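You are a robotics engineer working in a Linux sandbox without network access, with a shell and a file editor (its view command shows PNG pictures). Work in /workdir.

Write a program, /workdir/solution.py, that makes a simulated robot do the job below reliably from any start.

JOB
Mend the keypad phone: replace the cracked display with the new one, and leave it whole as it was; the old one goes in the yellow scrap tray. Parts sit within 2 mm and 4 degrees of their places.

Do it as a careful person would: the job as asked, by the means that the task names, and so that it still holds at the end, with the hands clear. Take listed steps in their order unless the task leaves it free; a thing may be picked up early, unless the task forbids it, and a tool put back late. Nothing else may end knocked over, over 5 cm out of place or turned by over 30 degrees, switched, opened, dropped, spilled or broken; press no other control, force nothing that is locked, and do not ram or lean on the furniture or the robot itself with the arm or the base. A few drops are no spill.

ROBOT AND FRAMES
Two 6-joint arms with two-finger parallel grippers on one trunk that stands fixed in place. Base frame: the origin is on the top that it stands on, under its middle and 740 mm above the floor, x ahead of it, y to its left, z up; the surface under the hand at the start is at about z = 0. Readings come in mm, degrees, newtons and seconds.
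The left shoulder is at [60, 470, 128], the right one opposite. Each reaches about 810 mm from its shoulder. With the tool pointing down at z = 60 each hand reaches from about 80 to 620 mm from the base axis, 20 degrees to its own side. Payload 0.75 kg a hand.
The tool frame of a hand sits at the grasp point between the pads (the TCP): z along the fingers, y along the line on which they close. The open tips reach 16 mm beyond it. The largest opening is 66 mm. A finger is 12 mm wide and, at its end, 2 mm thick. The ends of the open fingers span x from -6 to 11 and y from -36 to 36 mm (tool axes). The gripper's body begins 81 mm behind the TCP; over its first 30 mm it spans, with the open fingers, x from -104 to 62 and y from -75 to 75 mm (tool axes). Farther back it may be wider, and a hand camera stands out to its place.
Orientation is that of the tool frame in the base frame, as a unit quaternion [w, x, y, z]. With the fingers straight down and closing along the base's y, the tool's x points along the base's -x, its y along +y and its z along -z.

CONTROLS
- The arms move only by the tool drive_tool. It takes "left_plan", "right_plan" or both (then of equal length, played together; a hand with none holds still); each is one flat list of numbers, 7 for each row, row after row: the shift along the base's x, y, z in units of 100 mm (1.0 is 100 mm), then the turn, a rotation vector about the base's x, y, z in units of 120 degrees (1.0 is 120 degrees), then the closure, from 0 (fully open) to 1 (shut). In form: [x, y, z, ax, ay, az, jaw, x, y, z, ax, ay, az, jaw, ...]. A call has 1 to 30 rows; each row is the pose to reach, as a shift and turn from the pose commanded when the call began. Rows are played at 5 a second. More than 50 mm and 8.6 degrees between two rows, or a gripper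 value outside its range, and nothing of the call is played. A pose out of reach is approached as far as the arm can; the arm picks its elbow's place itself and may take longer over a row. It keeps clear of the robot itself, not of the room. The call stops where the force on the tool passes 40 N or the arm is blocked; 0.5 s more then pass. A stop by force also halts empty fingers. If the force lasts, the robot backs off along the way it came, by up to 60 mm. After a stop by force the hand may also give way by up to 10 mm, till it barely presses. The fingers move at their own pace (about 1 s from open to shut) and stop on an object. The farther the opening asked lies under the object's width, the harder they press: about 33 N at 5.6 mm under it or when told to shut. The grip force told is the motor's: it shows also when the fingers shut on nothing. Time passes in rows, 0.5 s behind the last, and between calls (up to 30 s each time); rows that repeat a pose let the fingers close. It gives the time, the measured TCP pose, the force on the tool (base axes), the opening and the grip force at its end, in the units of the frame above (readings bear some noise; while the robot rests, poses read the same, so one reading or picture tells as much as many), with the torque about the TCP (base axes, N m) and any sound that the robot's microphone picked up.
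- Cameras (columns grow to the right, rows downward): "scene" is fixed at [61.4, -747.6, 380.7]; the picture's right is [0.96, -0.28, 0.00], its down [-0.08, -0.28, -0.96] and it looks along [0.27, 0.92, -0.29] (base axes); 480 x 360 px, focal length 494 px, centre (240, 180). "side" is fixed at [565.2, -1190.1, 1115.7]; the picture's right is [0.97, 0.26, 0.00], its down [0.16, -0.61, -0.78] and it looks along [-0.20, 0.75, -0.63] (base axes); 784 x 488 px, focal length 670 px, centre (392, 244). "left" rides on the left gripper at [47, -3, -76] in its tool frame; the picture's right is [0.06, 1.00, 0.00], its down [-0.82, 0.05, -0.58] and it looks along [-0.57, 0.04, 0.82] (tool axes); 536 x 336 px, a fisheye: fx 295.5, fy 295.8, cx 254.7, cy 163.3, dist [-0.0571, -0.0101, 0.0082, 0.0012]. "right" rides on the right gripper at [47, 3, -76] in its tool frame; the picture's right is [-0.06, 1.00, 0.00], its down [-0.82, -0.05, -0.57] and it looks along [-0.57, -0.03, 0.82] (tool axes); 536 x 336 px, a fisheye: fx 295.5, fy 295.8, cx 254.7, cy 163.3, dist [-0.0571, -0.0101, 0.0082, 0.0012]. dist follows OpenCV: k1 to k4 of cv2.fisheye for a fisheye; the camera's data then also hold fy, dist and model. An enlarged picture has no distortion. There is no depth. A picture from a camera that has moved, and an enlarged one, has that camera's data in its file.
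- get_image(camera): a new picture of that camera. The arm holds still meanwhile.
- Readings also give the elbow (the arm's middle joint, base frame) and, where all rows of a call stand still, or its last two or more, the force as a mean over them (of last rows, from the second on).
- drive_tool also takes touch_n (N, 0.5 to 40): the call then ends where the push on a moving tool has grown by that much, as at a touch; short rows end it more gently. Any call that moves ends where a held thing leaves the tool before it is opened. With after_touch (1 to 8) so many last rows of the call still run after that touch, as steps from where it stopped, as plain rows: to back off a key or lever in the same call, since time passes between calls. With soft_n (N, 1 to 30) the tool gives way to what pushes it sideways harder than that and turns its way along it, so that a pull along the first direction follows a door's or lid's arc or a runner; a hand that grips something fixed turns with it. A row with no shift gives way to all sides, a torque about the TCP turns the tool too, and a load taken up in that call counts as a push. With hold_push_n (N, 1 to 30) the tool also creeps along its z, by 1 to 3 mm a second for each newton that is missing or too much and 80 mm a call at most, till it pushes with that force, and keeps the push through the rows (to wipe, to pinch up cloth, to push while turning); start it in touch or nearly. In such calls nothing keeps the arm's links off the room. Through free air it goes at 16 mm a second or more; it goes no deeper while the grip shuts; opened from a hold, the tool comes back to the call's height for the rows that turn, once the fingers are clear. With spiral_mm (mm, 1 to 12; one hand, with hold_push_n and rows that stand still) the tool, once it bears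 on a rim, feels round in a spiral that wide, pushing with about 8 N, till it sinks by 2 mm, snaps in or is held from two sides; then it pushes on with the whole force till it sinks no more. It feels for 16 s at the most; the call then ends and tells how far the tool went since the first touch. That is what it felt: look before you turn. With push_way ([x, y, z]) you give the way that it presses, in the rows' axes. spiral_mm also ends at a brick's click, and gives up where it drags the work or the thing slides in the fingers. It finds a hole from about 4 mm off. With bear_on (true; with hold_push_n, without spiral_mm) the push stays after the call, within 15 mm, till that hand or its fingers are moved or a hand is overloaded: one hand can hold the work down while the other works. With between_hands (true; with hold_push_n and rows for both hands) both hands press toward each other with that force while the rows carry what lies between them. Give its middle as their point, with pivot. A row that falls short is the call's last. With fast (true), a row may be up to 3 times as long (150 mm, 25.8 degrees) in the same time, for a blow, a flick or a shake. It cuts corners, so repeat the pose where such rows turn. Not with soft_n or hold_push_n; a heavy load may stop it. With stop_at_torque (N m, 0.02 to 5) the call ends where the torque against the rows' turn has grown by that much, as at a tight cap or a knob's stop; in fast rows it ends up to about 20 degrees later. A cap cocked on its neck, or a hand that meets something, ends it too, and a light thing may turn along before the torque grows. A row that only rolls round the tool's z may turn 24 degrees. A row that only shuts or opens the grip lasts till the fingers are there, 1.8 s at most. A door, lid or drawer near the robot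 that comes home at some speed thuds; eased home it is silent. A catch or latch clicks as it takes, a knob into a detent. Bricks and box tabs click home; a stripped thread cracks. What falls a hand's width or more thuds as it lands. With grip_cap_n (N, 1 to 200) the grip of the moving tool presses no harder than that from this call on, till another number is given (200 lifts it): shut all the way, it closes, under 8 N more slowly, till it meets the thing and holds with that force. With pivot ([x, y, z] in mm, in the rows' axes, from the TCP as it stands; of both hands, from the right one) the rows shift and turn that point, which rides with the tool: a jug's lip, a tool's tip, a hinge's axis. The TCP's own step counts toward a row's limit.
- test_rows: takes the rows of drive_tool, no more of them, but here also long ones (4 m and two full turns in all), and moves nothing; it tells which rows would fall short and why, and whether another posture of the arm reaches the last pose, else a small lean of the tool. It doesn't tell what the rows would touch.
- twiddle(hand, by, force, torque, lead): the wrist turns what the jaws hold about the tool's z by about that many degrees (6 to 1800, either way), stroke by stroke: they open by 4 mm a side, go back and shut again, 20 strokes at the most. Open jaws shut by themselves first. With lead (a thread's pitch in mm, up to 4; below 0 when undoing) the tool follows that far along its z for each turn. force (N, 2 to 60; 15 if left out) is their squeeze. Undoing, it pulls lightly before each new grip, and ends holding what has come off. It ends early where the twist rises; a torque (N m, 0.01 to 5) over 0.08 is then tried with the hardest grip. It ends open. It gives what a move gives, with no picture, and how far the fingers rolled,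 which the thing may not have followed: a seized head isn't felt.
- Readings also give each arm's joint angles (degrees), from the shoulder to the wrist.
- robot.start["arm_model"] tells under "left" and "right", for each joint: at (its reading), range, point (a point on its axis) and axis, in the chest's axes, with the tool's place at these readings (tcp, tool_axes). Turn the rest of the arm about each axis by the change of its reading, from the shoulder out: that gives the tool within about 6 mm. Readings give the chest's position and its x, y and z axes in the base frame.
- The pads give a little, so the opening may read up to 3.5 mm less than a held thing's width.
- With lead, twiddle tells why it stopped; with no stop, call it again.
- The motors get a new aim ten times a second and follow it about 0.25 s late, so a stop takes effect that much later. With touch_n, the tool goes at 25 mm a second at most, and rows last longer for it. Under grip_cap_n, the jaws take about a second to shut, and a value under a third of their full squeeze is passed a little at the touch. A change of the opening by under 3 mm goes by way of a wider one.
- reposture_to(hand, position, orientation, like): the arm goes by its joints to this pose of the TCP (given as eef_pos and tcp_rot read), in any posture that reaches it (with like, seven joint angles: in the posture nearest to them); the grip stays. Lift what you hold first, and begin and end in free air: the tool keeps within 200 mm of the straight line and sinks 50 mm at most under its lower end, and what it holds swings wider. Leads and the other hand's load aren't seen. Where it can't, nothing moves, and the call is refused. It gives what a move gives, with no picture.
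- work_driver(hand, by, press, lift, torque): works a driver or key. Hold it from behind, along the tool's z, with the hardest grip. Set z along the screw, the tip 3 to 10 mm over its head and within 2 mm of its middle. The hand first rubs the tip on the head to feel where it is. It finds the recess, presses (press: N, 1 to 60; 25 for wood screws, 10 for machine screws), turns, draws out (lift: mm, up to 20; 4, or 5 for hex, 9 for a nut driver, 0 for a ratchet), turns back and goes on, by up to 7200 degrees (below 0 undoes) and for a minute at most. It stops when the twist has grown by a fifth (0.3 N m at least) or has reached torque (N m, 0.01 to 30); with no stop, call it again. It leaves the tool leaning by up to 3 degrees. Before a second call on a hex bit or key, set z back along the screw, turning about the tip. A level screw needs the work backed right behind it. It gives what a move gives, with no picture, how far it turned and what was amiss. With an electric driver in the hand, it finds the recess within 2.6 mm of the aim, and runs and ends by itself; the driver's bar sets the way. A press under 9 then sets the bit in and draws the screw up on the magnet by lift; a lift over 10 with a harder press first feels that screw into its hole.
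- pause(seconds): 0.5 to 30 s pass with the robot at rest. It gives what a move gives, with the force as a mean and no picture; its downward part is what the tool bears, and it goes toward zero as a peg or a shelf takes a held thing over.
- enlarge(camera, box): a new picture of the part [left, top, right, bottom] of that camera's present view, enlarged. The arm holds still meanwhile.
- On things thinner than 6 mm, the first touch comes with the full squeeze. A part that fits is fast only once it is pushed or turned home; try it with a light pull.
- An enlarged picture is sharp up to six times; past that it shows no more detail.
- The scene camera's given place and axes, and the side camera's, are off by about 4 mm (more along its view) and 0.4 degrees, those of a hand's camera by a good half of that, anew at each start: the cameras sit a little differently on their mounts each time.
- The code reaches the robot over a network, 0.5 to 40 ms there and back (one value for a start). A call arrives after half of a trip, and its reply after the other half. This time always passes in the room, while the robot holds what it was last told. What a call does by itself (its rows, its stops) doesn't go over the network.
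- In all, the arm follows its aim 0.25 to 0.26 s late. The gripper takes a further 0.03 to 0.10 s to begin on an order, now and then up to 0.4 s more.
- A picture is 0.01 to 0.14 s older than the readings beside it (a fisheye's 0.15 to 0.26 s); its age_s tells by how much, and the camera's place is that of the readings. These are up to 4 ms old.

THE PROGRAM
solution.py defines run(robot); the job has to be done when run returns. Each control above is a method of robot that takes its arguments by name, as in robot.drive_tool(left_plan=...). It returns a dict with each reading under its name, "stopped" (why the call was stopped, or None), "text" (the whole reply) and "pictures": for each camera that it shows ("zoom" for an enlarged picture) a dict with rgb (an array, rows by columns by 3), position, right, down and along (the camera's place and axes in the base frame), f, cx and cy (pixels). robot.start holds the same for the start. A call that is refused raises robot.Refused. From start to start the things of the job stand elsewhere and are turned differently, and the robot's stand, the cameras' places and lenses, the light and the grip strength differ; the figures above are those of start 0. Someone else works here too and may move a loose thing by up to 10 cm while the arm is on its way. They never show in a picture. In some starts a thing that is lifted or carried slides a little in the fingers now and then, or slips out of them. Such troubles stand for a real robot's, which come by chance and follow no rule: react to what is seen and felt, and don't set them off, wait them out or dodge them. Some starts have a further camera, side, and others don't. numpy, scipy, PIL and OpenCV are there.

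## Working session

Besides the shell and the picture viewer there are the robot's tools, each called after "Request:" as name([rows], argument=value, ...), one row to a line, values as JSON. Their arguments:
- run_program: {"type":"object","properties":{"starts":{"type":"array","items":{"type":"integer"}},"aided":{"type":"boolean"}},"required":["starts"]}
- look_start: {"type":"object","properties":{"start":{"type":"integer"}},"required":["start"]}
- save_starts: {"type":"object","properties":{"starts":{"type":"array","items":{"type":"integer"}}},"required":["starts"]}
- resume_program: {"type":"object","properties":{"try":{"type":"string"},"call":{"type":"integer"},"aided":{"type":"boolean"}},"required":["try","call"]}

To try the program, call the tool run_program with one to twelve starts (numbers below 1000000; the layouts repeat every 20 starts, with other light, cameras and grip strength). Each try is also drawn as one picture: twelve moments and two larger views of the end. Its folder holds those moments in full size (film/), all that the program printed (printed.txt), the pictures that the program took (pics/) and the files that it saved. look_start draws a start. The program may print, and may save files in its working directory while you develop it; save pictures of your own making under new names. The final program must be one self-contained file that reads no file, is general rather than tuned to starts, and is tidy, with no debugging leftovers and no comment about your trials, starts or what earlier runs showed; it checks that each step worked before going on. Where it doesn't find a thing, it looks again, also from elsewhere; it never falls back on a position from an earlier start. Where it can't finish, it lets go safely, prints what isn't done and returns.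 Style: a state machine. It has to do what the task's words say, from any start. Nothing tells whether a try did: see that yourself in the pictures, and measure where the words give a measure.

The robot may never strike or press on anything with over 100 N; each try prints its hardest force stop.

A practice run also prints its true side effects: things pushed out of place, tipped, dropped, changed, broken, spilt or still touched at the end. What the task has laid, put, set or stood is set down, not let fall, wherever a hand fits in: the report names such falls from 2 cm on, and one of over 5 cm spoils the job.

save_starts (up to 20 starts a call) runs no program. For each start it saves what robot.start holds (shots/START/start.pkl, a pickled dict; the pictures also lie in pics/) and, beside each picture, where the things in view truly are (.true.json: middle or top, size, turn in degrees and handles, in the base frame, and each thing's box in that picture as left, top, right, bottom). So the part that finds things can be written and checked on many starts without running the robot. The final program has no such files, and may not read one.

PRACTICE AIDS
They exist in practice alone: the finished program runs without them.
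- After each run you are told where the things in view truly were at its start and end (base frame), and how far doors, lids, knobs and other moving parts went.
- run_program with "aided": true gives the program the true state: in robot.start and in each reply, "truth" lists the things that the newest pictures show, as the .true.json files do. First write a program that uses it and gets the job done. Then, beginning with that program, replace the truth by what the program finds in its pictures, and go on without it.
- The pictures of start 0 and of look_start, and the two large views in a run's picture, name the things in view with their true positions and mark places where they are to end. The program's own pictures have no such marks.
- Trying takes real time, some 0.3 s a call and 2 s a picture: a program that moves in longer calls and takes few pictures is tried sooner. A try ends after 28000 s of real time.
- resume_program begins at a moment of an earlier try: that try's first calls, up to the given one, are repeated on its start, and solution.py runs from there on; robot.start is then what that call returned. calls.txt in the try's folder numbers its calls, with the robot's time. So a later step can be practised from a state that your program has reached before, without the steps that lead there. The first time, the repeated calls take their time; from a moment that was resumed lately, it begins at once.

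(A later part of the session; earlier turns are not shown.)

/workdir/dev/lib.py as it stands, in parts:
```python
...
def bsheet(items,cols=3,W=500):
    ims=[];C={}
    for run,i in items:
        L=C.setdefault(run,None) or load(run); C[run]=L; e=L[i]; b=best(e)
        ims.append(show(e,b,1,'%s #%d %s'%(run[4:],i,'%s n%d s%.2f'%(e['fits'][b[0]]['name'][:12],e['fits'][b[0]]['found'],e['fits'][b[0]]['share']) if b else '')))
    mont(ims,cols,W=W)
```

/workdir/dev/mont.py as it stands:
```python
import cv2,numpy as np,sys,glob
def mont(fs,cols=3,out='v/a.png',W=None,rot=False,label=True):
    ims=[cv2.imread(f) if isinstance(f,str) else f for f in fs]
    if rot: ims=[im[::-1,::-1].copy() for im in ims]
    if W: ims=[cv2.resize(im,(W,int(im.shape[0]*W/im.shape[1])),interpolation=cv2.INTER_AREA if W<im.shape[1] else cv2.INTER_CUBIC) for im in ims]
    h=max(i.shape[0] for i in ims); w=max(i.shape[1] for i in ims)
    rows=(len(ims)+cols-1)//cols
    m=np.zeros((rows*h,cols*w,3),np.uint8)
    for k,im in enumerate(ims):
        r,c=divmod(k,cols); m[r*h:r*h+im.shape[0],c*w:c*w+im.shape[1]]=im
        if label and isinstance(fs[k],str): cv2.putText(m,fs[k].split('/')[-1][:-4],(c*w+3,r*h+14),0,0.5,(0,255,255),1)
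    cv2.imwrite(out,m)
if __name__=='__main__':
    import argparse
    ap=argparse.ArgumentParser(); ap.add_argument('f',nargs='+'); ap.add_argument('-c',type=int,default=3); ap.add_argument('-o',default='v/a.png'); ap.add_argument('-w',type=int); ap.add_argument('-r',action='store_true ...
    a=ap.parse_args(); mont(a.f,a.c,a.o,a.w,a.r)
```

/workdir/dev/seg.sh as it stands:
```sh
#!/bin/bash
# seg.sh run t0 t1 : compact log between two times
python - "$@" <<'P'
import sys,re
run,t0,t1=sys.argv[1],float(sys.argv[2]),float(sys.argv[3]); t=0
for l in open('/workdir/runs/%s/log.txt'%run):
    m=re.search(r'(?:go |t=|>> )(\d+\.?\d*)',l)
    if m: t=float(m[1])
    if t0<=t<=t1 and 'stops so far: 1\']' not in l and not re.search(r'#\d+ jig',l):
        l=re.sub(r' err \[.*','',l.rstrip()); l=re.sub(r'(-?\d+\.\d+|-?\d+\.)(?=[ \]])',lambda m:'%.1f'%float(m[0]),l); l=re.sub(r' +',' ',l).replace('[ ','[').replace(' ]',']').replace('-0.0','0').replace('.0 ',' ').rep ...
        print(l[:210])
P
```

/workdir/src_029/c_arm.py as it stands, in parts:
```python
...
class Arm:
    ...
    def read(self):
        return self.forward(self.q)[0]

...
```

```bash
cd /workdir && python - <<'E'
exec(open('/workdir/dev/lib.py').read())
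r='031_start13'
bsheet([(r,46),(r,47),(r,65),(r,77),(r,78),(r,90)],3,500)
E
dev/seg.sh 031_start13 475 500 | grep '^ go' | cut -c1-110
```

```text
 go 475.3 [-81.9 -0.3 58] miss [-1.4 0.9 -0.1 0.5 0.4 0.2] F [1.5 -6.2 0.1] w 65.5
 go 478.9 [-73.7 0.5 58] miss [0.3 -1.3 -1.1 0.2 0.2 -0.1] F [-1.2 5.4 -0.8] w 43.5
 go 481.3 [-73.7 0.5 11.9] miss [-0.6 0.9 -2.9 0.6 0.3 0.2] F [0.3 -1.8 1.6] w 43.5
 go 483.6 [-73.7 0.1 -1.8] miss [-0.1 -0.4 1.3 0.2 0.2 0.1] F [-0.3 -0.2 4] w 43.5
 go 485.2 [-73.7 0.1 -4.8] miss [0.1 -1.2 4 -0.1 0.2 0.1] F [-0.2 0.4 7.4] w 43.5
 go 488 [-73.6 -2 -4.8] miss [0 0 4 0 0 0] F [-1.3 5.1 10.2] w 39.5
 go 489.9 [-73.6 -2 -8.8] miss [0.1 -0.2 8.1 -0.1 0 0] F [-0.4 3.7 14.3] w 39.5
 go 495.7 [-73.9 -1.5 58] miss [-0.6 -2.1 4.3 -0.3 0.3 -0.1] F [0.9 1.7 -1.9] w 47.4
```

View /workdir/v/a.png

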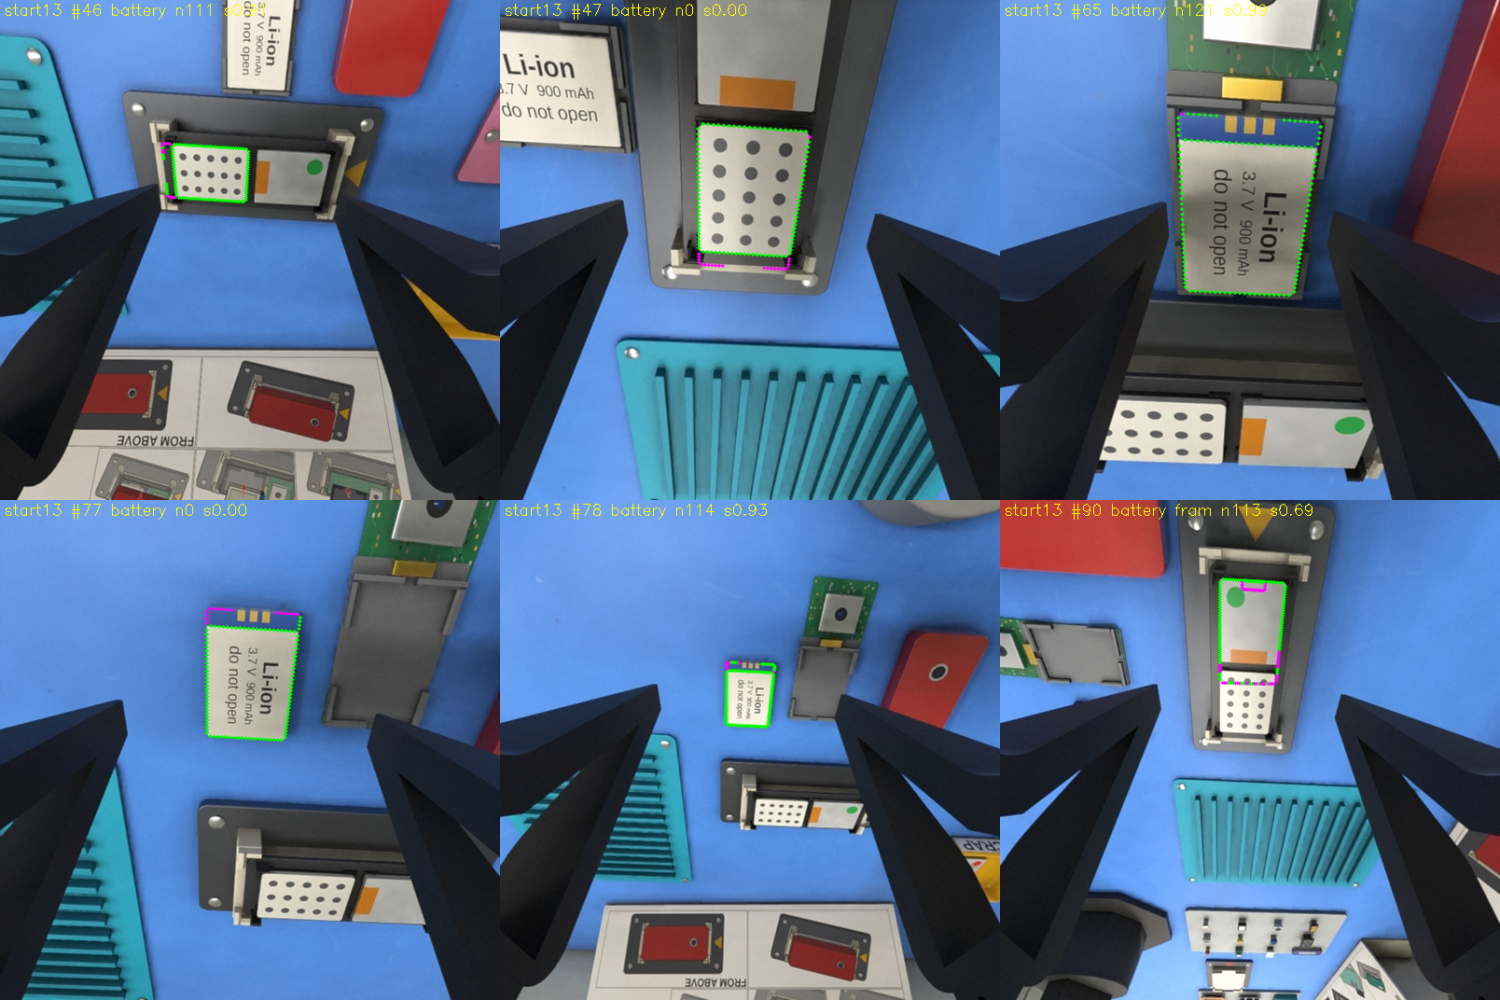

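```bash
cd /workdir && f(){ dev/seg.sh $1 $2 $3 | grep -v 'n0 \|\* n' | grep -v '^FIND\|^PLAN\|^RECOV' | sed -e 's/; battery cover.*//' -e 's/ F \[.* \([-0-9.]*\)\] w.*/ F\1/' | uniq | cut -c1-170; }; f 031_start18 375 412 | head -24; echo; f 031_start18 660 700 | head -36; echo;  f 031_start18 770 826 | grep -v '^ go'| head -24
```

```text
 go 378 [0.1 100.6 58] miss [-1.6 -0.9 0.6 -0.1 0.1 0.2] F0.7
 #53 new displ n161 s1 at [0.1 97.1 1.3 -9.5 -0.9 0.5]
 T: new display [0, 98, 5] y0 t9; circuit board [84, 0, 6] y90 t4; block battery [107, 0, 6] y90 t4; battery frame [105, 0, 5] y90 t4
 go 380.5 [0 101.1 58] miss [-0.3 0.1 0.3 0.1 0.1 0.1] F-0.5
 #54 new displ n161 s1 at [0.2 97.2 1.2 -9.5 -0.7 0.5]
 T: new display [0, 98, 5] y0 t9; circuit board [84, 0, 6] y90 t4; block battery [107, 0, 6] y90 t4; battery frame [105, 0, 5] y90 t4
PICK new display home t=380
 go 384.7 [0 99 11.8] miss [0.1 -0.8 0.7 0.2 0 -0.2] F0.7
 #55 new displ n160 s1 at [0.2 97 1.1 -9.3 -0.4 0.4]
 go 387.2 [0.2 96.7 -1.2] miss [0.1 0.2 0.6 -0.4 0 0.2] F1.5
 go 388.8 [0.2 96.2 -4.1] miss [0.3 0.6 3.2 0 0.1 0.2] F6.2
 go 390.9 [0.4 98.9 11.7] miss [0.2 -1.8 0.3 -0.3 -0.1 0] F-1.9
 #56 new displ n161 s1 at [0.2 97.3 1.3 -9.4 -0.4 0.4]
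 go 393.2 [0.2 96.9 -0.9] miss [-0.4 -0.9 1.1 -0.4 0 0.2] F1.3
 go 394.7 [0.3 96.4 -3.9] miss [-0.4 0.1 2.6 -0.1 0.1 0.2] F8.4
 go 396.4 [0.3 95.9 -6.9] miss [-0.3 0.5 5.5 -0.2 0.1 0.1] F16.4
 go 398.6 [-0.2 98.6 11.9] miss [0.2 -0.6 0.7 0 0.2 0.1] F-2.2
 #57 new displ n160 s1 at [0.2 97.1 1.5 -9.4 -0.3 0.4]
 go 401.1 [0.2 96.7 -1.2] miss [-0.5 0.4 0.1 -0.1 0.2 -0.2] F3.1
 go 402.6 [0.2 96.2 -4.2] miss [-0.3 0.9 3.1 -0.1 0.1 -0.2] F7
 go 404.8 [-0.2 99.3 12] miss [-0.6 -1 -0.8 -0.1 0 0.3] F-2.3
 #58 new displ n160 s1 at [0.3 97.2 1.3 -9.3 -0.4 0.5]
 go 407.1 [0.3 96.8 -0.9] miss [0 -1 0.1 0 0.1 0.1] F0.9
 go 408.6 [0.3 96.3 -3.9] miss [0.1 -0.5 2.5 -0.1 0 -0.2] F11.6

 go 661.5 [108.3 0.1 58] miss [-0.2 0.4 -0.1 -0.2 0.2 0] F-0.8
 go 663.8 [108.3 0.1 15.4] miss [-0.3 -0.6 -0.7 -0.1 0.2 0.2] F1.2
 #93 circuit b n100 s0.7 at [84.2 -0.6 4.7 -1.1 -3.1 91]
 #93 circuit b n99 s0.7 at [83.8 -0.6 4.7 -1.5 -3.7 91]
 go 668.7 [102.2 -0.3 15.9] miss [-0.5 -0.2 -1 0.1 0.1 0.2] F-1.1
 #94 circuit b n105 s0.6 at [84.1 -0.6 5.4 -0.7 -2.4 90.9]
 #94 circuit b n104 s0.6 at [84.1 -0.6 5.4 -0.7 -2.4 90.9]
 go 673.1 [102.1 -0.3 5.1] miss [-0.3 0.2 -1.6 0.4 0.2 0.1] F1.4
 go 675.3 [101.7 -0.1 16.6] miss [0 0.3 -0.9 0 -0.1 0] F-2
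 #95 circuit b n105 s0.6 at [84.2 -0.2 5.3 -0.8 -2.4 90.8]
 #95 circuit b n106 s0.6 at [84.2 -0.2 5.3 -0.8 -2.4 90.8]
 go 680 [102.2 0.1 6] miss [-1.5 1.3 -2.3 -0.2 0.2 0.1] F0.9
 go 682.1 [100.7 1.3 16.6] miss [0.3 -1 0.2 -0.1 -0.1 0] F-2.1
 #96 circuit b n107 s0.6 at [84.4 -0.1 5 -1 -2.3 90.7]
 #96 circuit b n106 s0.6 at [84.4 -0.1 5 -1.1 -2.3 90.7]
 go 686.9 [102.4 0.1 6.5] miss [-0.9 0 -1.7 -0.3 0.2 0.1] F1.8
 go 690.8 [101.8 1.5 17] miss [-0.6 0.1 -1.8 0.1 0.2 -0.1] F-2.5
 #97 circuit b n94 s0.7 at [83.6 1.6 17.4 -0.3 -1.8 91.7]
 T: new display [0, 26, 24] y0 t0; circuit board [83, 2, 18] y91 t4; block battery [107, 2, 18] y91 t4; battery frame [104, 2, 17] y91 t4
FIT_IN circuit board home t=691
 go 693.7 [101.2 1.6 38.4] miss [-0.7 -0.5 -0.4 0.1 0 -0.1] F-2.8

Setback: a place is out of the arm's reach
 #122 circuit b n165 s0.6 at [-0.8 -0.3 28.5 -2.5 2.9 -0.8]
 #122 circuit b n170 s0.7 at [-0.5 -0.2 32.1 -8.8 1 -0.4]
 #122 circuit b n132 s0.6 at [-0.5 1.1 31.5 0.6 18.7 178.7]
 #122 circuit b n165 s0.6 at [-0.8 -0.3 28.6 -2.5 2.9 -0.8]
 #122 circuit b n86 s0.7 at [-1.8 0.6 20.6 9.2 -13.2 177.4]
 #122 circuit b n172 s0.7 at [-0.5 -0.2 32.2 -8.8 1 -0.4]
 #122 circuit b n106 s0.4 at [-0.2 6.9 34.9 7.6 -25 176.5]
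 #122 circuit b n74 s0.3 at [5.2 0.8 33.8 -8.1 -10.6 8.5]
 #123 circuit b n173 s0.7 at [-0.4 -0.1 31.5 -5.6 0.6 -0.4]
 #123 circuit b n173 s0.7 at [-0.4 -0.1 31.6 -5.5 0.6 -0.4]
 T: new display [0, 26, 24] y0 t0; circuit board [-1, 0, 30] y-1 t4; block battery [2, -4, 35] y2 t7; battery frame [2, -2, 33] y3 t7
 #124 circuit b n174 s0.7 at [-0.4 -0.1 31.5 -5 0.5 -0.4]
 T: new display [0, 26, 24] y0 t0; circuit board [-1, 0, 30] y-1 t4; block battery [2, -4, 35] y2 t7; battery frame [2, -2, 33] y3 t7
PICK circuit board home t=809
 #125 circuit b n119 s0.6 at [-0.2 -0.4 31.8 -5.8 0.2 -0.1]
 #125 circuit b n118 s0.6 at [-0.2 -0.4 31.8 -5.8 0.2 -0.1]
 T: new display [0, 26, 24] y0 t0; circuit board [-1, 0, 30] y-1 t4; block battery [2, -4, 35] y2 t7; battery frame [2, -2, 33] y3 t7
Setback: the circuit board is no longer where it was
PICK circuit board home t=826
```

```bash
cd /workdir && f(){ dev/seg.sh $1 $2 $3 | grep -v 'n0 \|\* n' | grep -v '^FIND_PART\|^PLAN\|^RECOV' | sed -e 's/new display[^;]*; //' -e 's/; battery cover.*; crack/; crack/' -e 's/ F \[.* \([-0-9.]*\)\] w.*/ F\1/' | uniq | cut -c1-190; }; f 031_start18 140 240 | grep -v '^ go' | awk '/^ #/{if($1==p)next; p=$1} {print}' | head -34; echo; f 031_start23 362 690 | grep -v '^ go' | awk '/^ #/{if($1==p)next; p=$1} {print}' | sed -e 's/T:.*crack/T: crack/' | head -50
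```

```text
 #20 frame wit n154 s1 at [19.2 -4.2 26.7 -0.5 -0.5 80.2]
 whole frame wit True
 T: circuit board [0, -1, 29] y82 t0; block battery [21, -4, 31] y80 t0; battery frame [19, -4, 29] y80 t0; cracked display [0, 26, 24] y0 t
FIND_GOAL frame with battery aside t=142
 #22 frame wit n154 s1 at [19.2 -4.2 26.7 -0.4 -0.5 80.2]
 whole frame wit True
 T: circuit board [0, -1, 29] y82 t0; block battery [21, -4, 31] y80 t0; battery frame [19, -4, 29] y80 t0; cracked display [0, 26, 24] y0 t
PICK frame with battery aside t=152
 #23 frame wit n153 s1 at [19.2 -4.3 26.9 -0.4 -0.5 80.2]
 #24 frame wit n147 s1 at [19.2 -5.6 38.6 0.1 -0.2 79.7]
 whole frame wit True
 T: circuit board [0, -2, 41] y80 t1; block battery [21, -6, 43] y80 t1; battery frame [19, -5, 41] y80 t1; cracked display [0, 26, 24] y0 t
LAY frame with battery aside t=163
 >> 164.6 ['DROP row 7']
Setback: the frame with battery left the fingers
FIND_GOAL frame with battery aside t=172
 #27 battery n122 s1 at [-97.2 -0.3 1.9 -1.1 -0.7 90.4]
 #28 battery n122 s1 at [-97.6 -0.6 1.4 -0.6 -0.6 90.5]
 #29 frame wit n154 s1 at [-99.4 -0.2 0.2 -0.5 -0.7 90.5]
 whole frame wit True
 T: circuit board [-121, 0, 3] y90 t0; block battery [-98, 0, 5] y90 t0; battery frame [-100, 0, 3] y91 t0; cracked display [0, 26, 24] y0 t
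PICK frame with battery aside t=196
 #30 frame wit n154 s1 at [-99.6 -0.8 -0.1 -0.5 -0.5 90.5]
 #31 frame wit n148 s1 at [-99.5 -0.2 12.6 -0.8 -0.9 90.5]
 whole frame wit True
 T: circuit board [-122, 0, 15] y90 t0; block battery [-98, 0, 17] y90 t0; battery frame [-100, 0, 16] y91 t0; cracked display [0, 26, 24] y
LAY frame with battery aside t=207
 #32 frame wit n150 s1 at [106.7 2.1 40.4 -0.1 0.3 90]
CHECK frame with battery aside t=225
 #33 frame wit n154 s1 at [105 -0.4 3 2.6 2.3 90.1]
 whole frame wit True
 T: circuit board [84, 0, 6] y90 t4; block battery [107, 0, 6] y90 t4; battery frame [105, 0, 5] y90 t4; battery cover [-104, 69, 7] y90 t0; scrap tray [105, 215, 12] y0 t0
 #34 circuit b n174 s0.8 at [97 0 1.3 -4.8 4.7 -89.8]

 #52 cracked d n138 s1 at [0.1 25.4 35.2 0.5 -0.2 0]
 T: cracked display [0, 26, 37] y0 t0; scrap tray [105, 215, 12] y0 t
LAY cracked display scrap t=363
 >> 367.1 ['stopped in row 10 (left hand): the held thing left the tool; the commanded pose is now the measured one']
Setback: the cracked display left the fingers
 #53 cracked d n161 s1 at [33.4 149.9 1.2 -0.4 -0.2 5.7]
 #54 cracked d n161 s1 at [34 150.8 0.6 -0.1 0 5.8]
 T: cracked display [34, 152, 2]
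FIND_GOAL cracked display scrap t=381
 #55 scrap tra n129 s1 at [104.4 213.3 1.1 0 0 -0.1]
 #56 cracked d n161 s1 at [34 150.9 0.3 -0.2 0 5.8]
 T: cracked display [34, 152, 2]
DRAG cracked display scrap t=388
FIND_GOAL cracked display scrap t=417
 #57 scrap tra n130 s1 at [103.9 213.1 1.2 -0.1 0 -0.1]
 #59 cracked d n161 s1 at [19.2 147 0.9 -0.5 0.6 -3]
 #60 cracked d n161 s1 at [19.3 147.8 0.2 -0.2 0.1 -2.5]
 T: cracked display [20, 148, 2]
PICK cracked display scrap t=440
 #61 cracked d n161 s1 at [19.6 148.2 0.5 0.2 -0.1 -2.5]
 #62 cracked d n160 s1 at [19.6 148.3 0.6 0.1 -0.2 -2.5]
 #63 cracked d n161 s1 at [19.6 148.1 0.5 0.1 -0.1 -2.4]
 #64 cracked d n161 s1 at [19.5 148.1 0.6 0.2 -0.1 -2.4]
 #65 cracked d n161 s1 at [19.7 148.3 0.5 0.2 -0.2 -2.4]
 #66 cracked d n160 s1 at [19.8 148.4 0.5 0.1 -0.1 -2.5]
 #67 cracked d n160 s1 at [19.6 148.2 0.4 0.1 -0.1 -2.5]
 T: cracked display [20, 148, 2] y-2 t0; scrap tray [105, 215, 12] y0 t0
Setback: the fingers did not get down beside the cracked display
FIND_GOAL cracked display scrap t=486
 #68 scrap tra n130 s1 at [104.3 213.1 1.5 0 0 0]
 #69 cracked d n161 s1 at [19.3 147.9 0.6 0 0.1 -2.5]
 T: cracked display [20, 148, 2]
PICK cracked display scrap t=493
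 #70 cracked d n161 s1 at [19.7 148.3 0.6 0.1 -0.1 -2.4]
 #71 cracked d n160 s1 at [19.6 148.1 0.5 0.2 -0.1 -2.4]
 #72 cracked d n161 s1 at [19.6 148.3 0.4 0.1 -0.3 -2.5]
 #73 cracked d n160 s1 at [19.8 148.3 0.5 0.1 -0.1 -2.5]
 #74 cracked d n160 s1 at [19.6 148.3 0.6 0.2 -0.2 -2.5]
 #75 cracked d n161 s1 at [19.5 148.3 0.7 0.2 -0.2 -2.4]
 #76 cracked d n161 s1 at [19.6 148.5 0.5 0.1 -0.1 -2.5]
 T: cracked display [20, 148, 2] y-2 t0; scrap tray [105, 215, 12] y0 t0
Setback: the fingers did not get down beside the cracked display
FIND_GOAL cracked display scrap t=538
 #77 scrap tra n130 s1 at [104.3 213.3 1.2 0 0 -0.1]
 #78 cracked d n161 s1 at [19.3 147.9 0.4 -0.1 0.1 -2.6]
 T: cracked display [20, 148, 2]
DRAG cracked display scrap t=546
FIND_GOAL cracked display scrap t=575
 #79 scrap tra n129 s1 at [104.2 213.2 1.2 0 0 0]
 #80 cracked d n161 s1 at [22.7 186.5 0.7 -0.2 0.1 -3.1]
```

```bash
cd /workdir && python - <<'E'
exec(open('/workdir/dev/lib.py').read())
bsheet([('031_start23',53),('031_start23',61),('031_start23',80),('031_start18',24),('031_start18',34),('031_start18',93)],3,500)
E
dev/seg.sh 031_start18 155 163 | grep '^ go' | cut -c1-100;  dev/seg.sh 031_start23 444 462 | grep '^ go' | cut -c1-100; dev/seg.sh 031_start23 575 702 | grep -v '\* n\|n0 ' | grep 'crack\|>>' | grep -v '^PLAN\|^FIND'| sed -e 's/T:.*crack/T: crack/' | uniq | cut -c1-120;  dev/seg.sh 031_start23 680 692 | cut -c1-110 | grep '^ go\|>>'
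```

```text
 go 155.4 [5.4 -1.8 36.9] miss [-0.8 -0.4 0.1 -0.2 0.1 -0.2] F [1 -0.6 0.7] w 50.5
 go 157.7 [5.4 -1.9 24.1] miss [-0.4 -0.6 1.8 -0.1 0 -0.3] F [-2.6 2.2 6.8] w 50.5
 go 159.5 [5.4 -1.9 21.1] miss [-0.3 -0.8 4.8 -0.1 0 -0.2] F [-1.7 2.4 9.2] w 50.5
 go 445 [19.3 147.8 11] miss [0.4 -1.5 -0.6 0.3 -0.1 0.1] F [0.9 -0.4 0.4] w 44.6
 go 447.4 [19.6 148.2 -1.8] miss [0.8 -1.8 6.7 -0.3 -0.3 -0.1] F [-2.9 1.9 21.4] w 45.4
 go 449.3 [19.6 148.2 -4.8] miss [0.9 -1.6 9.7 -0.4 -0.4 -0.1] F [-5.7 5.5 27.1] w 45.4
 go 451 [20.6 146.5 11.2] miss [-0.1 -0.3 -1.4 0 0 0] F [-0.7 0.4 -2.2] w 44.6
 go 453.4 [19.6 148.3 -2.2] miss [1 -1.1 7.1 -0.3 -0.5 0.1] F [-2.2 2.1 20.5] w 45.4
 go 455.3 [19.6 148.3 -5.2] miss [1.2 -1.1 10 -0.3 -0.5 0.1] F [-4.2 4.8 27.6] w 45.4
 go 457 [20.9 147.1 11.3] miss [0.1 -0.7 -0.9 -0.1 0.1 0] F [-0.4 -0.3 -2.6] w 44.6
 go 459.4 [19.6 148.1 -1.8] miss [1.4 -0.8 6.6 -0.2 -0.4 -0.1] F [-3 2.4 21.4] w 45.4
 go 461.3 [19.6 148.1 -4.8] miss [1.5 -0.8 9.6 -0.2 -0.5 -0.1] F [-3.4 5.4 26.4] w 45.4
 #80 cracked d n161 s1 at [22.7 186.5 0.7 -0.2 0.1 -3.1]
 T: cracked display [23, 187, 2]
DRAG cracked display scrap t=582
 #82 cracked d n161 s1 at [26.9 225 1 -0.3 0.1 -3.6]
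 T: cracked display [28, 226, 2]
DRAG cracked display scrap t=618
 #84 cracked d n161 s1 at [11 258.4 0.8 -0.2 0.2 2]
 T: cracked display [12, 259, 2] y2 t0; scrap tray [105, 215, 12] y0 t0
PICK cracked display scrap t=654
 #85 cracked d n161 s1 at [11 258.6 0.8 -0.1 0 2.1]
 >> 664.5 ['stopped in row 1 (left hand): the force on the tool passed its limit at 41 N (the readings are from after th
 #86 cracked d n139 s1 at [9.4 258.8 14.6 0.4 -0.1 2]
 T: cracked display [10, 260, 15] y2 t0; scrap tray [105, 215, 12] y0 t0
LAY cracked display scrap t=667
 #87 cracked d n138 s1 at [103.4 215.1 36 0.2 0 0.1]
CHECK cracked display scrap t=683
 #88 cracked d n161 s1 at [105.1 211.9 5 -0.2 -0.1 0.1]
 T: cracked display [106, 213, 6] y0 t0; scrap tray [106, 215, 12] y0 t0
FINISH cracked display scrap t=689
 go 683.2 [105.4 211.5 30.6] miss [0.3 -1.3 0.1 0 0.1 0] F [0.4 -0.8 -2.9] w 44.3
 go 686.8 [105.2 210.3 58] miss [-0.2 -0.5 -0.1 -0.1 0.1 0] F [0.6 0.7 -2.1] w 65.9
 go 688.6 [104.8 216.9 58] miss [-0.4 -0.7 -0.1 0 0.1 -0.1] F [3.1 -1.9 0.2] w 65.9
```

View /workdir/v/a.png

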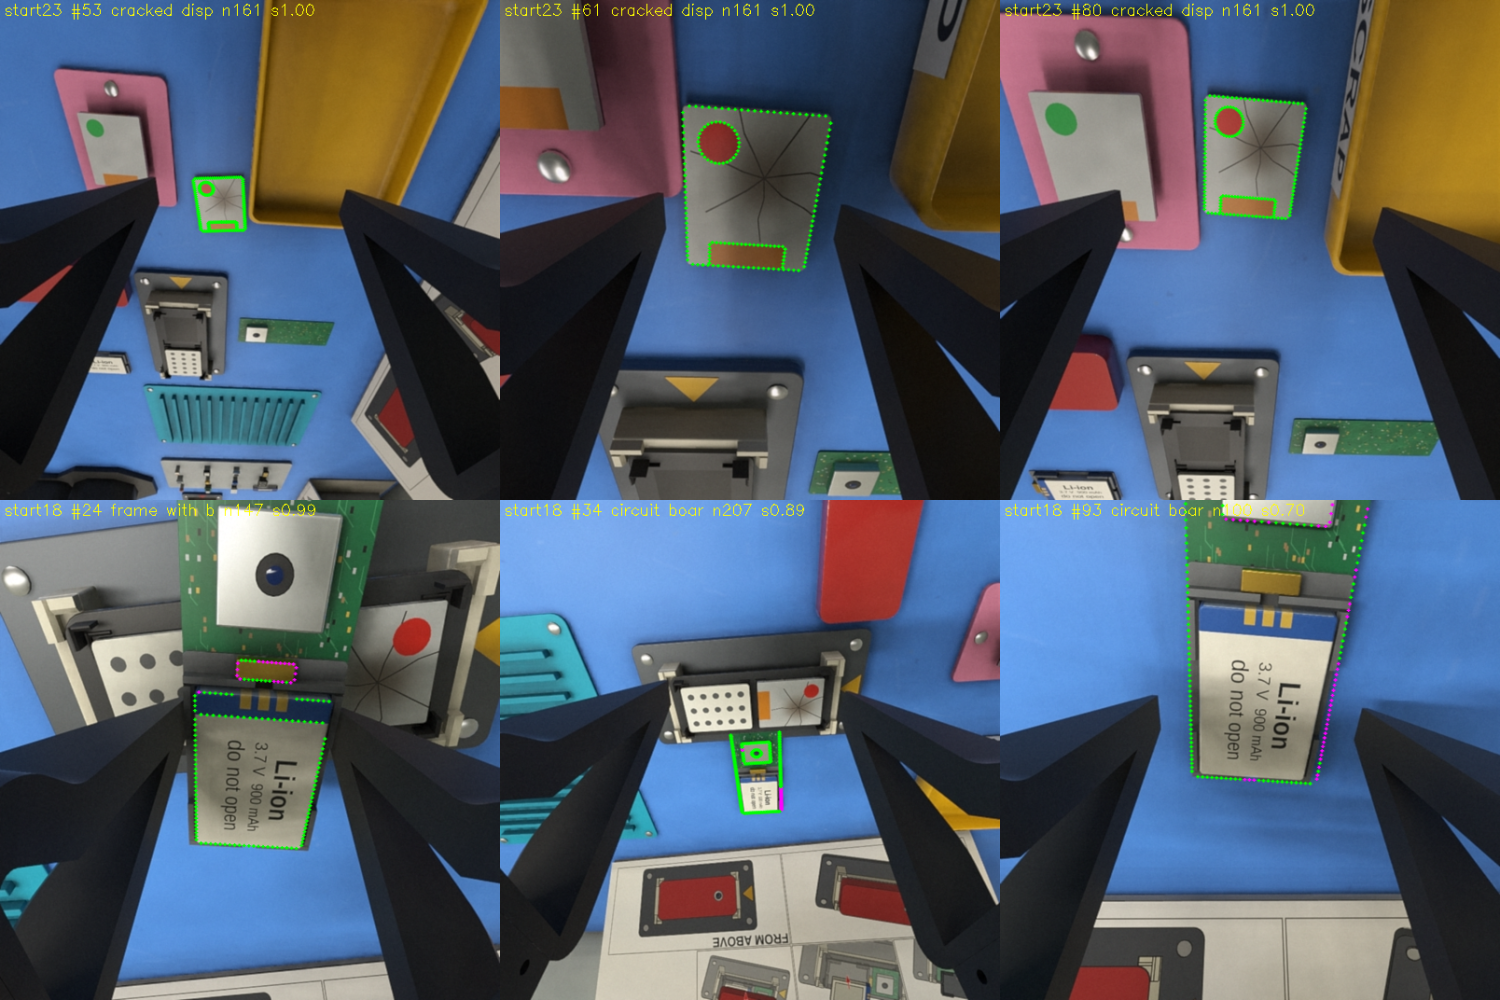

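```bash
cd /workdir && ls && wc -l src/* && cat build.sh && cat src/a_geom.py src/b_vision.py
```

```text
build.sh
dev
fallback_024.py
pics
runs
shots
solution.py
src
src_020
src_021
src_023
src_027
src_028
src_029
start0
v
   78 src/a_geom.py
  267 src/b_vision.py
  127 src/bb_shapes.py
  238 src/c_arm.py
  235 src/d_bench.py
  541 src/e_job.py
 1486 total
#!/bin/bash
cd /workdir
cat src/a_geom.py src/b_vision.py src/bb_shapes.py src/c_arm.py src/d_bench.py src/e_job.py > solution.py
if [ "$1" != final ]; then
  echo "VERBOSE=True; DROP=${1:-0}; STATES='make_room find_jig plan find_goal find_part drag pick lay fit_in push press check finish doubt recover give_up withdraw'.split()" >> solution.py
  cat dev/dbg.py >> solution.py
fi
python -c "import ast;ast.parse(open('solution.py').read())" && wc -l solution.py
import re

import cv2
import numpy as np
from scipy.ndimage import gaussian_filter1d
from scipy.spatial.transform import Rotation


# ---------------------------------------------------------------------------
# Poses: 4 x 4 matrices, millimetres and degrees
# ---------------------------------------------------------------------------

def turn(vector):
    return Rotation.from_rotvec(np.array(vector, float), degrees=True).as_matrix()


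def pose(place=(0, 0, 0), axes=None):
    matrix = np.eye(4)
    matrix[:3, 3] = place
    if axes is not None:
        matrix[:3, :3] = axes
    return matrix


def flat(x=0.0, y=0.0, z=0.0, yaw=0.0):
    return pose((x, y, z), turn((0, 0, yaw)))


def inverse(matrix):
    return pose(-matrix[:3, :3].T @ matrix[:3, 3], matrix[:3, :3].T)


def apply(matrix, points):
    return np.asarray(points, float) @ matrix[:3, :3].T + matrix[:3, 3]


def nudge(matrix, step):
    """The pose moved by a shift and a turn in its own axes."""
    return matrix @ pose(step[:3], turn(step[3:]))


def offset(start, end):
    """The shift and turn, in the axes of start, that lead to end."""
    change = inverse(start) @ end
    return np.r_[change[:3, 3], Rotation.from_matrix(change[:3, :3]).as_rotvec(degrees=True)]


def gap(start, end):
    """The shift and turn, in the outer axes, that lead from start to end."""
    spin = Rotation.from_matrix(end[:3, :3] @ start[:3, :3].T).as_rotvec(degrees=True)
    return np.r_[end[:3, 3] - start[:3, 3], spin]


def moved(matrix, step):
    """The pose moved by a shift and a turn in the outer axes."""
    return pose(matrix[:3, 3] + step[:3], turn(step[3:]) @ matrix[:3, :3])


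def raised(matrix, height):
    return pose((0, 0, height)) @ matrix


def yaw_of(matrix):
    return np.degrees(np.arctan2(matrix[1, 0] - matrix[0, 1], matrix[0, 0] + matrix[1, 1]))


def tilt_of(matrix):
    return np.degrees(np.arccos(np.clip(matrix[2, 2], -1, 1)))


def wrap(angle, period=360.0):
    return (angle + period / 2) % period - period / 2


def size(vector):
    return float(np.linalg.norm(vector))


# ---------------------------------------------------------------------------
# Pictures, and the fitting of edge models to them
# ---------------------------------------------------------------------------

class Picture:
    """A picture with its lens, and the pixels that something nearer covers."""

    def __init__(self, data):
        self.rgb = np.asarray(data["rgb"], np.float32)
        self.focal = np.array([data["f"], data.get("fy", data["f"])], float)
        self.centre = np.array([data["cx"], data["cy"]], float) - 0.5
        self.bend = np.array(data["dist"], float) if data.get("model") == "fisheye" else None
        axes = np.array([data["right"], data["down"], data["along"]], float).T
        self.camera = pose(data["position"], Rotation.from_matrix(axes).as_matrix())
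        self.covered = np.zeros(self.rgb.shape[:2], np.uint8)
        self.gradients = {}

    def project(self, points):
        """The pixels of points given in the camera's frame."""
        if self.bend is None:
            return points[..., :2] / np.maximum(points[..., 2:], 1.0) * self.focal + self.centre
        radius = np.maximum(np.linalg.norm(points[..., :2], axis=-1, keepdims=True), 1e-9)
        angle = np.minimum(np.arctan2(radius, points[..., 2:]), 1.4)
        angle = angle * np.polyval(np.r_[self.bend[::-1], 1.0], angle ** 2)
        return points[..., :2] / radius * angle * self.focal + self.centre

    def shows(self, pixels):
        rows, columns = self.covered.shape
        u, v = pixels[..., 0], pixels[..., 1]
        inside = (u > 3) & (u < columns - 4) & (v > 3) & (v < rows - 4)
        free = self.covered[np.clip(v, 0, rows - 1).astype(int), np.clip(u, 0, columns - 1).astype(int)] == 0
        return inside & free

    def cover(self, bodies, grow):
        """Marks convex bodies, each a set of points in the camera's frame, as covering."""
        for body in bodies:
            hull = cv2.convexHull(np.clip(self.project(body), -2e4, 2e4).astype(np.int32))
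            cv2.fillConvexPoly(self.covered, hull, 1)
        self.covered = cv2.dilate(self.covered, np.ones((2 * grow + 1,) * 2, np.uint8))

    def gradient(self, blur):
        if blur not in self.gradients:
            self.gradients[blur] = gradient(self.rgb, blur)
        return self.gradients[blur]

    def sample(self, pixels):
        pixels = pixels.astype(np.float32)
        return cv2.remap(self.rgb, pixels[..., 0], pixels[..., 1], cv2.INTER_LINEAR,
                         borderMode=cv2.BORDER_REPLICATE)


def gradient(image, blur):
    smooth = cv2.GaussianBlur(image, (0, 0), blur)
    return [cv2.Sobel(smooth, cv2.CV_32F, *order, scale=blur / 8) for order in ((1, 0), (0, 1))]


class Edges:
    """Points on a thing's edges, with the colour step expected from outside to inside (zero: any).

    A point of a standing wall has a foot; seen from outside, the wall's outline is at that foot.
    """

    FIELDS = ("points", "along", "outward", "foot", "bevel", "step")

    def __init__(self, points, along, outward, step, foot=None, bevel=0.0):
        self.points = np.array(points, float)
        count = len(self.points)
        self.along = np.broadcast_to(np.array(along, float), (count, 3))
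        self.outward = np.broadcast_to(np.array(outward, float), (count, 3))
        self.foot = np.broadcast_to(self.points[:, 2] if foot is None else foot, count)
        self.bevel = np.broadcast_to(bevel, count)
        self.step = np.broadcast_to(np.array(step, float), (count, 3))

    def __add__(self, other):
        return Edges(**{key: np.concatenate([getattr(self, key), getattr(other, key)])
                        for key in self.FIELDS})

    def where(self, keep):
        return Edges(**{key: getattr(self, key)[keep] for key in self.FIELDS})

    def thinned(self, count):
        return self.where(slice(None, None, max(1, len(self.points) // count)))

    def placed(self, matrix):
        axes = matrix[:3, :3].T
        return Edges(apply(matrix, self.points), self.along @ axes, self.outward @ axes,
                     self.step, self.foot + matrix[2, 3], self.bevel)

    def seen_from(self, eye):
        points = self.points - self.outward * self.bevel[:, None]
        facing = ((eye - self.points) * self.outward).sum(1) > 0
        points[:, 2] = np.where(facing, self.foot + self.bevel, points[:, 2] - self.bevel)
        return points


def line(start, end, outward, step, spacing=1.5, **wall):
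    start, end = np.array(start, float), np.array(end, float)
    count = max(2, int(size(end - start) / spacing) + 1)
    return Edges(np.linspace(start, end, count), (end - start) / size(end - start), outward, step, **wall)


def arc(centre, radius, step, angles=(0, 360), spacing=1.5, **wall):
    count = max(2, int(np.radians(angles[1] - angles[0]) * radius / spacing))
    angle = np.radians(angles[0] + (np.arange(count) + 0.5) / count * (angles[1] - angles[0]))
    outward = np.c_[np.cos(angle), np.sin(angle), 0 * angle]
    return Edges(centre + radius * outward, np.cross((0, 0, 1), outward), outward, step, **wall)


def rectangle(xs, ys, z, step, corner=0.0, spacing=1.5, **wall):
    (x0, x1), (y0, y1), trim = xs, ys, max(corner, 0.8)
    edges = (line((x0, y0 + trim, z), (x0, y1 - trim, z), (-1, 0, 0), step, spacing, **wall)
             + line((x1, y0 + trim, z), (x1, y1 - trim, z), (1, 0, 0), step, spacing, **wall)
             + line((x0 + trim, y0, z), (x1 - trim, y0, z), (0, -1, 0), step, spacing, **wall)
             + line((x0 + trim, y1, z), (x1 - trim, y1, z), (0, 1, 0), step, spacing, **wall))
    if corner > 2:
        centres = [(x1 - corner, y1 - corner), (x0 + corner, y1 - corner),
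                   (x0 + corner, y0 + corner), (x1 - corner, y0 + corner)]
        for k, centre in enumerate(centres):
            edges += arc((*centre, z), corner, step, (90 * k, 90 * k + 90), spacing, **wall)
    return edges


def behind(eye, points, low, high):
    """Which points the box hides from the eye; all in the box's frame."""
    way = points - eye
    way[np.abs(way) < 1e-9] = 1e-9
    near, far = (low - eye) / way, (high - eye) / way
    enter, leave = np.minimum(near, far).max(1), np.maximum(near, far).min(1)
    return (enter < leave) & (enter < 1) & (leave > 0)


def trace(picture, edges, seen):
    """Where the edges of a thing at the pose seen (in the camera's frame) fall in the picture."""
    points = edges.seen_from(inverse(seen)[:3, 3])
    local = apply(seen, points)
    pixels = picture.project(local)
    along = picture.project(apply(seen, points + 0.1 * edges.along)) - pixels
    normals = np.c_[along[:, 1], -along[:, 0]] / np.maximum(np.linalg.norm(along, axis=1), 1e-9)[:, None]
    outward = picture.project(apply(seen, points + 0.1 * edges.outward)) - pixels
    normals *= np.where((outward * normals).sum(1) < 0, -1, 1)[:, None]
    pixels = pixels + normals * (edges.bevel * picture.focal[0] / np.maximum(local[:, 2], 1.0))[:, None]
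    return points, pixels, normals


def find_steps(picture, pixels, normals, steps, reach):
    """For each pixel: how far along its normal the colour step lies, and how steep it is."""
    run = np.arange(-reach - 1, reach + 1.01, 0.5)
    middle = pixels[:, None] + run[None, :, None] * normals[:, None]
    aside = normals[:, None, ::-1] * (-1.5, 1.5)
    colours = sum(picture.sample(middle + k * aside) for k in (-1, 0, 1)) / 3
    change = -2 * gaussian_filter1d(colours, 2, axis=1, order=1, mode="nearest")
    slope = np.where(steps.any(1)[:, None], (change * steps[:, None]).sum(2), np.linalg.norm(change, axis=2))
    peaks = (slope[:, 1:-1] >= slope[:, :-2]) & (slope[:, 1:-1] > slope[:, 2:])
    worth = np.sqrt(np.maximum(slope[:, 1:-1], 0)) * peaks * np.exp(-0.7 * (run[1:-1] / reach) ** 2)
    row, best = np.arange(len(pixels)), worth.argmax(1) + 1
    before, peak, after = slope[row, best - 1], slope[row, best], slope[row, best + 1]
    fraction = np.clip(0.5 * (before - after) / np.minimum(before - 2 * peak + after, -1e-6), -1, 1)
    return run[best] + 0.5 * fraction, peak * peaks[row, best - 1]


class Fit:
    """A thing's pose in the camera's frame, with the points of its edges that were in view and found."""

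    def __init__(self, seen, visible, hits):
        self.seen, self.visible, self.hits = seen, visible, hits
        self.found = int(hits.sum())
        self.share = self.found / max(int(visible.sum()), 1)
        self.marks = 0


def fit(picture, edges, seen, prior, sigma, reaches=(8, 5, 3, 2)):
    """Refines the pose seen; sigma is the trust in the prior pose, along and about the thing's axes."""
    faint, noise = 1.5, 0.7
    trust = np.diag(1.0 / np.array(sigma, float) ** 2)
    for reach in reaches:
        points, pixels, normals = trace(picture, edges, seen)
        visible = picture.shows(pixels)
        distance, steepness = find_steps(picture, pixels, normals, edges.step, reach)
        usable = visible & (steepness > faint)
        slopes = np.array([((picture.project(apply(nudge(seen, 0.01 * unit), points))
                             - picture.project(apply(seen, points))) * normals).sum(1) * 100
                           for unit in np.eye(6)]).T
        drift, change = offset(prior, seen), np.zeros(6)
        for width in (reach, reach / 2, reach / 3, reach / 4, reach / 4):
            rest = distance - slopes @ change
            weight = usable * np.minimum(steepness / (4 * faint), 1) / (1 + (rest / width) ** 2) ** 2 / noise ** 2
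            knowledge = slopes.T @ (weight[:, None] * slopes) + trust
            change = np.linalg.solve(knowledge, slopes.T @ (weight * distance) - trust @ drift)
        seen = nudge(seen, change)
    return Fit(seen, visible, usable & (np.abs(distance - slopes @ change) < 0.8))


def agreement(across, down, normals, steps):
    """From -1 to 1: how well colour gradients agree with edges of these outward normals and steps."""
    inward = -(across * normals[..., :1] + down * normals[..., 1:2])
    signed = (inward * steps).sum(-1) / (np.hypot((across * steps).sum(-1), (down * steps).sum(-1)) + 4.0)
    loose = np.linalg.norm(inward, axis=-1) / (np.sqrt((across ** 2 + down ** 2).sum(-1)) + 4.0)
    return np.where(steps.any(-1), signed * np.abs(signed), 1.2 * loose ** 4 - 0.2)


def scan(picture, edges, starts, blur):
    """How well the edges match the picture at each of the poses, which lie near one another."""
    across, down = picture.gradient(blur)
    points, _, normals = trace(picture, edges, starts[len(starts) // 2])
    pixels = picture.project(points @ starts[:, :3, :3].transpose(0, 2, 1) + starts[:, None, :3, 3])
    u = np.clip(pixels[..., 0] + 0.5, 0, across.shape[1] - 1).astype(int)
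    v = np.clip(pixels[..., 1] + 0.5, 0, across.shape[0] - 1).astype(int)
    return (agreement(across[v, u], down[v, u], normals, edges.step) * picture.shows(pixels)).sum(1)


def grid(seen, **spans):
    """The poses on a grid round seen; spans give (half width, step) along x, y, z or about rx, ry, rz."""
    runs = [np.arange(-round(spans[key][0] / spans[key][1]), round(spans[key][0] / spans[key][1]) + 1)
            * spans[key][1] if key in spans else [0.0] for key in ("x", "y", "z", "rx", "ry", "rz")]
    steps = np.stack(np.meshgrid(*runs, indexing="ij"), -1).reshape(-1, 6)
    changes = np.tile(np.eye(4), (len(steps), 1, 1))
    changes[:, :3, :3], changes[:, :3, 3] = turn(steps[:, 3:]), steps[:, :3]
    return seen @ changes


def search(picture, edges, seen, sigma, blur=2.5, **spans):
    """Scans a grid of poses round seen and refines the best of them."""
    starts = grid(seen, **spans)
    best = starts[scan(picture, edges.thinned(110), starts, blur).argmax()]
    return fit(picture, edges, best, best, sigma, (2 * blur, 1.5 * blur, 3, 2))


def plan_view(picture, seen, radius, cell):
    """The plane z = 0 of the frame seen, as from straight above (rows along y), and where it is in view."""
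    run = np.arange(-radius, radius + cell / 2, cell)
    points = np.stack([*np.meshgrid(run, run), np.zeros((len(run),) * 2)], -1)
    local = apply(seen, points)
    pixels = picture.project(local)
    return points, picture.sample(pixels), picture.shows(pixels) & (local[..., 2] > 20)


def hunt(picture, edges, seen, radius, count):
    """The likeliest poses, with their scores, of a thing that lies at any yaw on the plane of the frame seen."""
    cell, edges = 1.5, edges.thinned(70)
    top, margin = np.median(edges.points[:, 2]), int(np.abs(edges.points).max() * 1.5 / cell) + 8
    points, view, shown = plan_view(picture, seen @ flat(z=top), radius + margin * cell, cell)
    across, down = gradient(view, 1.0)
    eye, span, responses = inverse(seen)[:3, 3], len(view) - 2 * margin, {}
    best, best_yaw = np.full((span, span), -np.inf, np.float32), np.zeros((span, span))
    for yaw in range(0, 360, 4):
        turned = edges.placed(flat(yaw=yaw))
        spots = turned.seen_from(eye)
        spots = eye + (spots - eye) * ((eye[2] - top) / (eye[2] - spots[:, 2:]))
        cells = np.clip(np.round(spots[:, :2] / cell), -margin, margin).astype(int) + margin
        sectors = np.round(np.degrees(np.arctan2(turned.outward[:, 1], turned.outward[:, 0])) / 20) % 18
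        score = np.zeros((span, span), np.float32)
        for (u, v), sector, step in zip(cells, sectors, turned.step):
            key = (sector, *step)
            if key not in responses:
                response = agreement(across, down, turn((0, 0, 20 * sector))[:2, 0], step) * shown
                responses[key] = cv2.dilate(response.astype(np.float32), np.ones((3, 3), np.uint8))
            score += responses[key][v:v + span, u:u + span]
        best_yaw[score > best] = yaw
        best = np.maximum(best, score)
    guesses = []
    for _ in range(count):
        v, u = np.unravel_index(best.argmax(), best.shape)
        guesses.append((best[v, u], seen @ flat(*points[v + margin, u + margin, :2], 0, best_yaw[v, u])))
        cv2.circle(best, (int(u), int(v)), 5, -1e9, -1)
    return guesses
```

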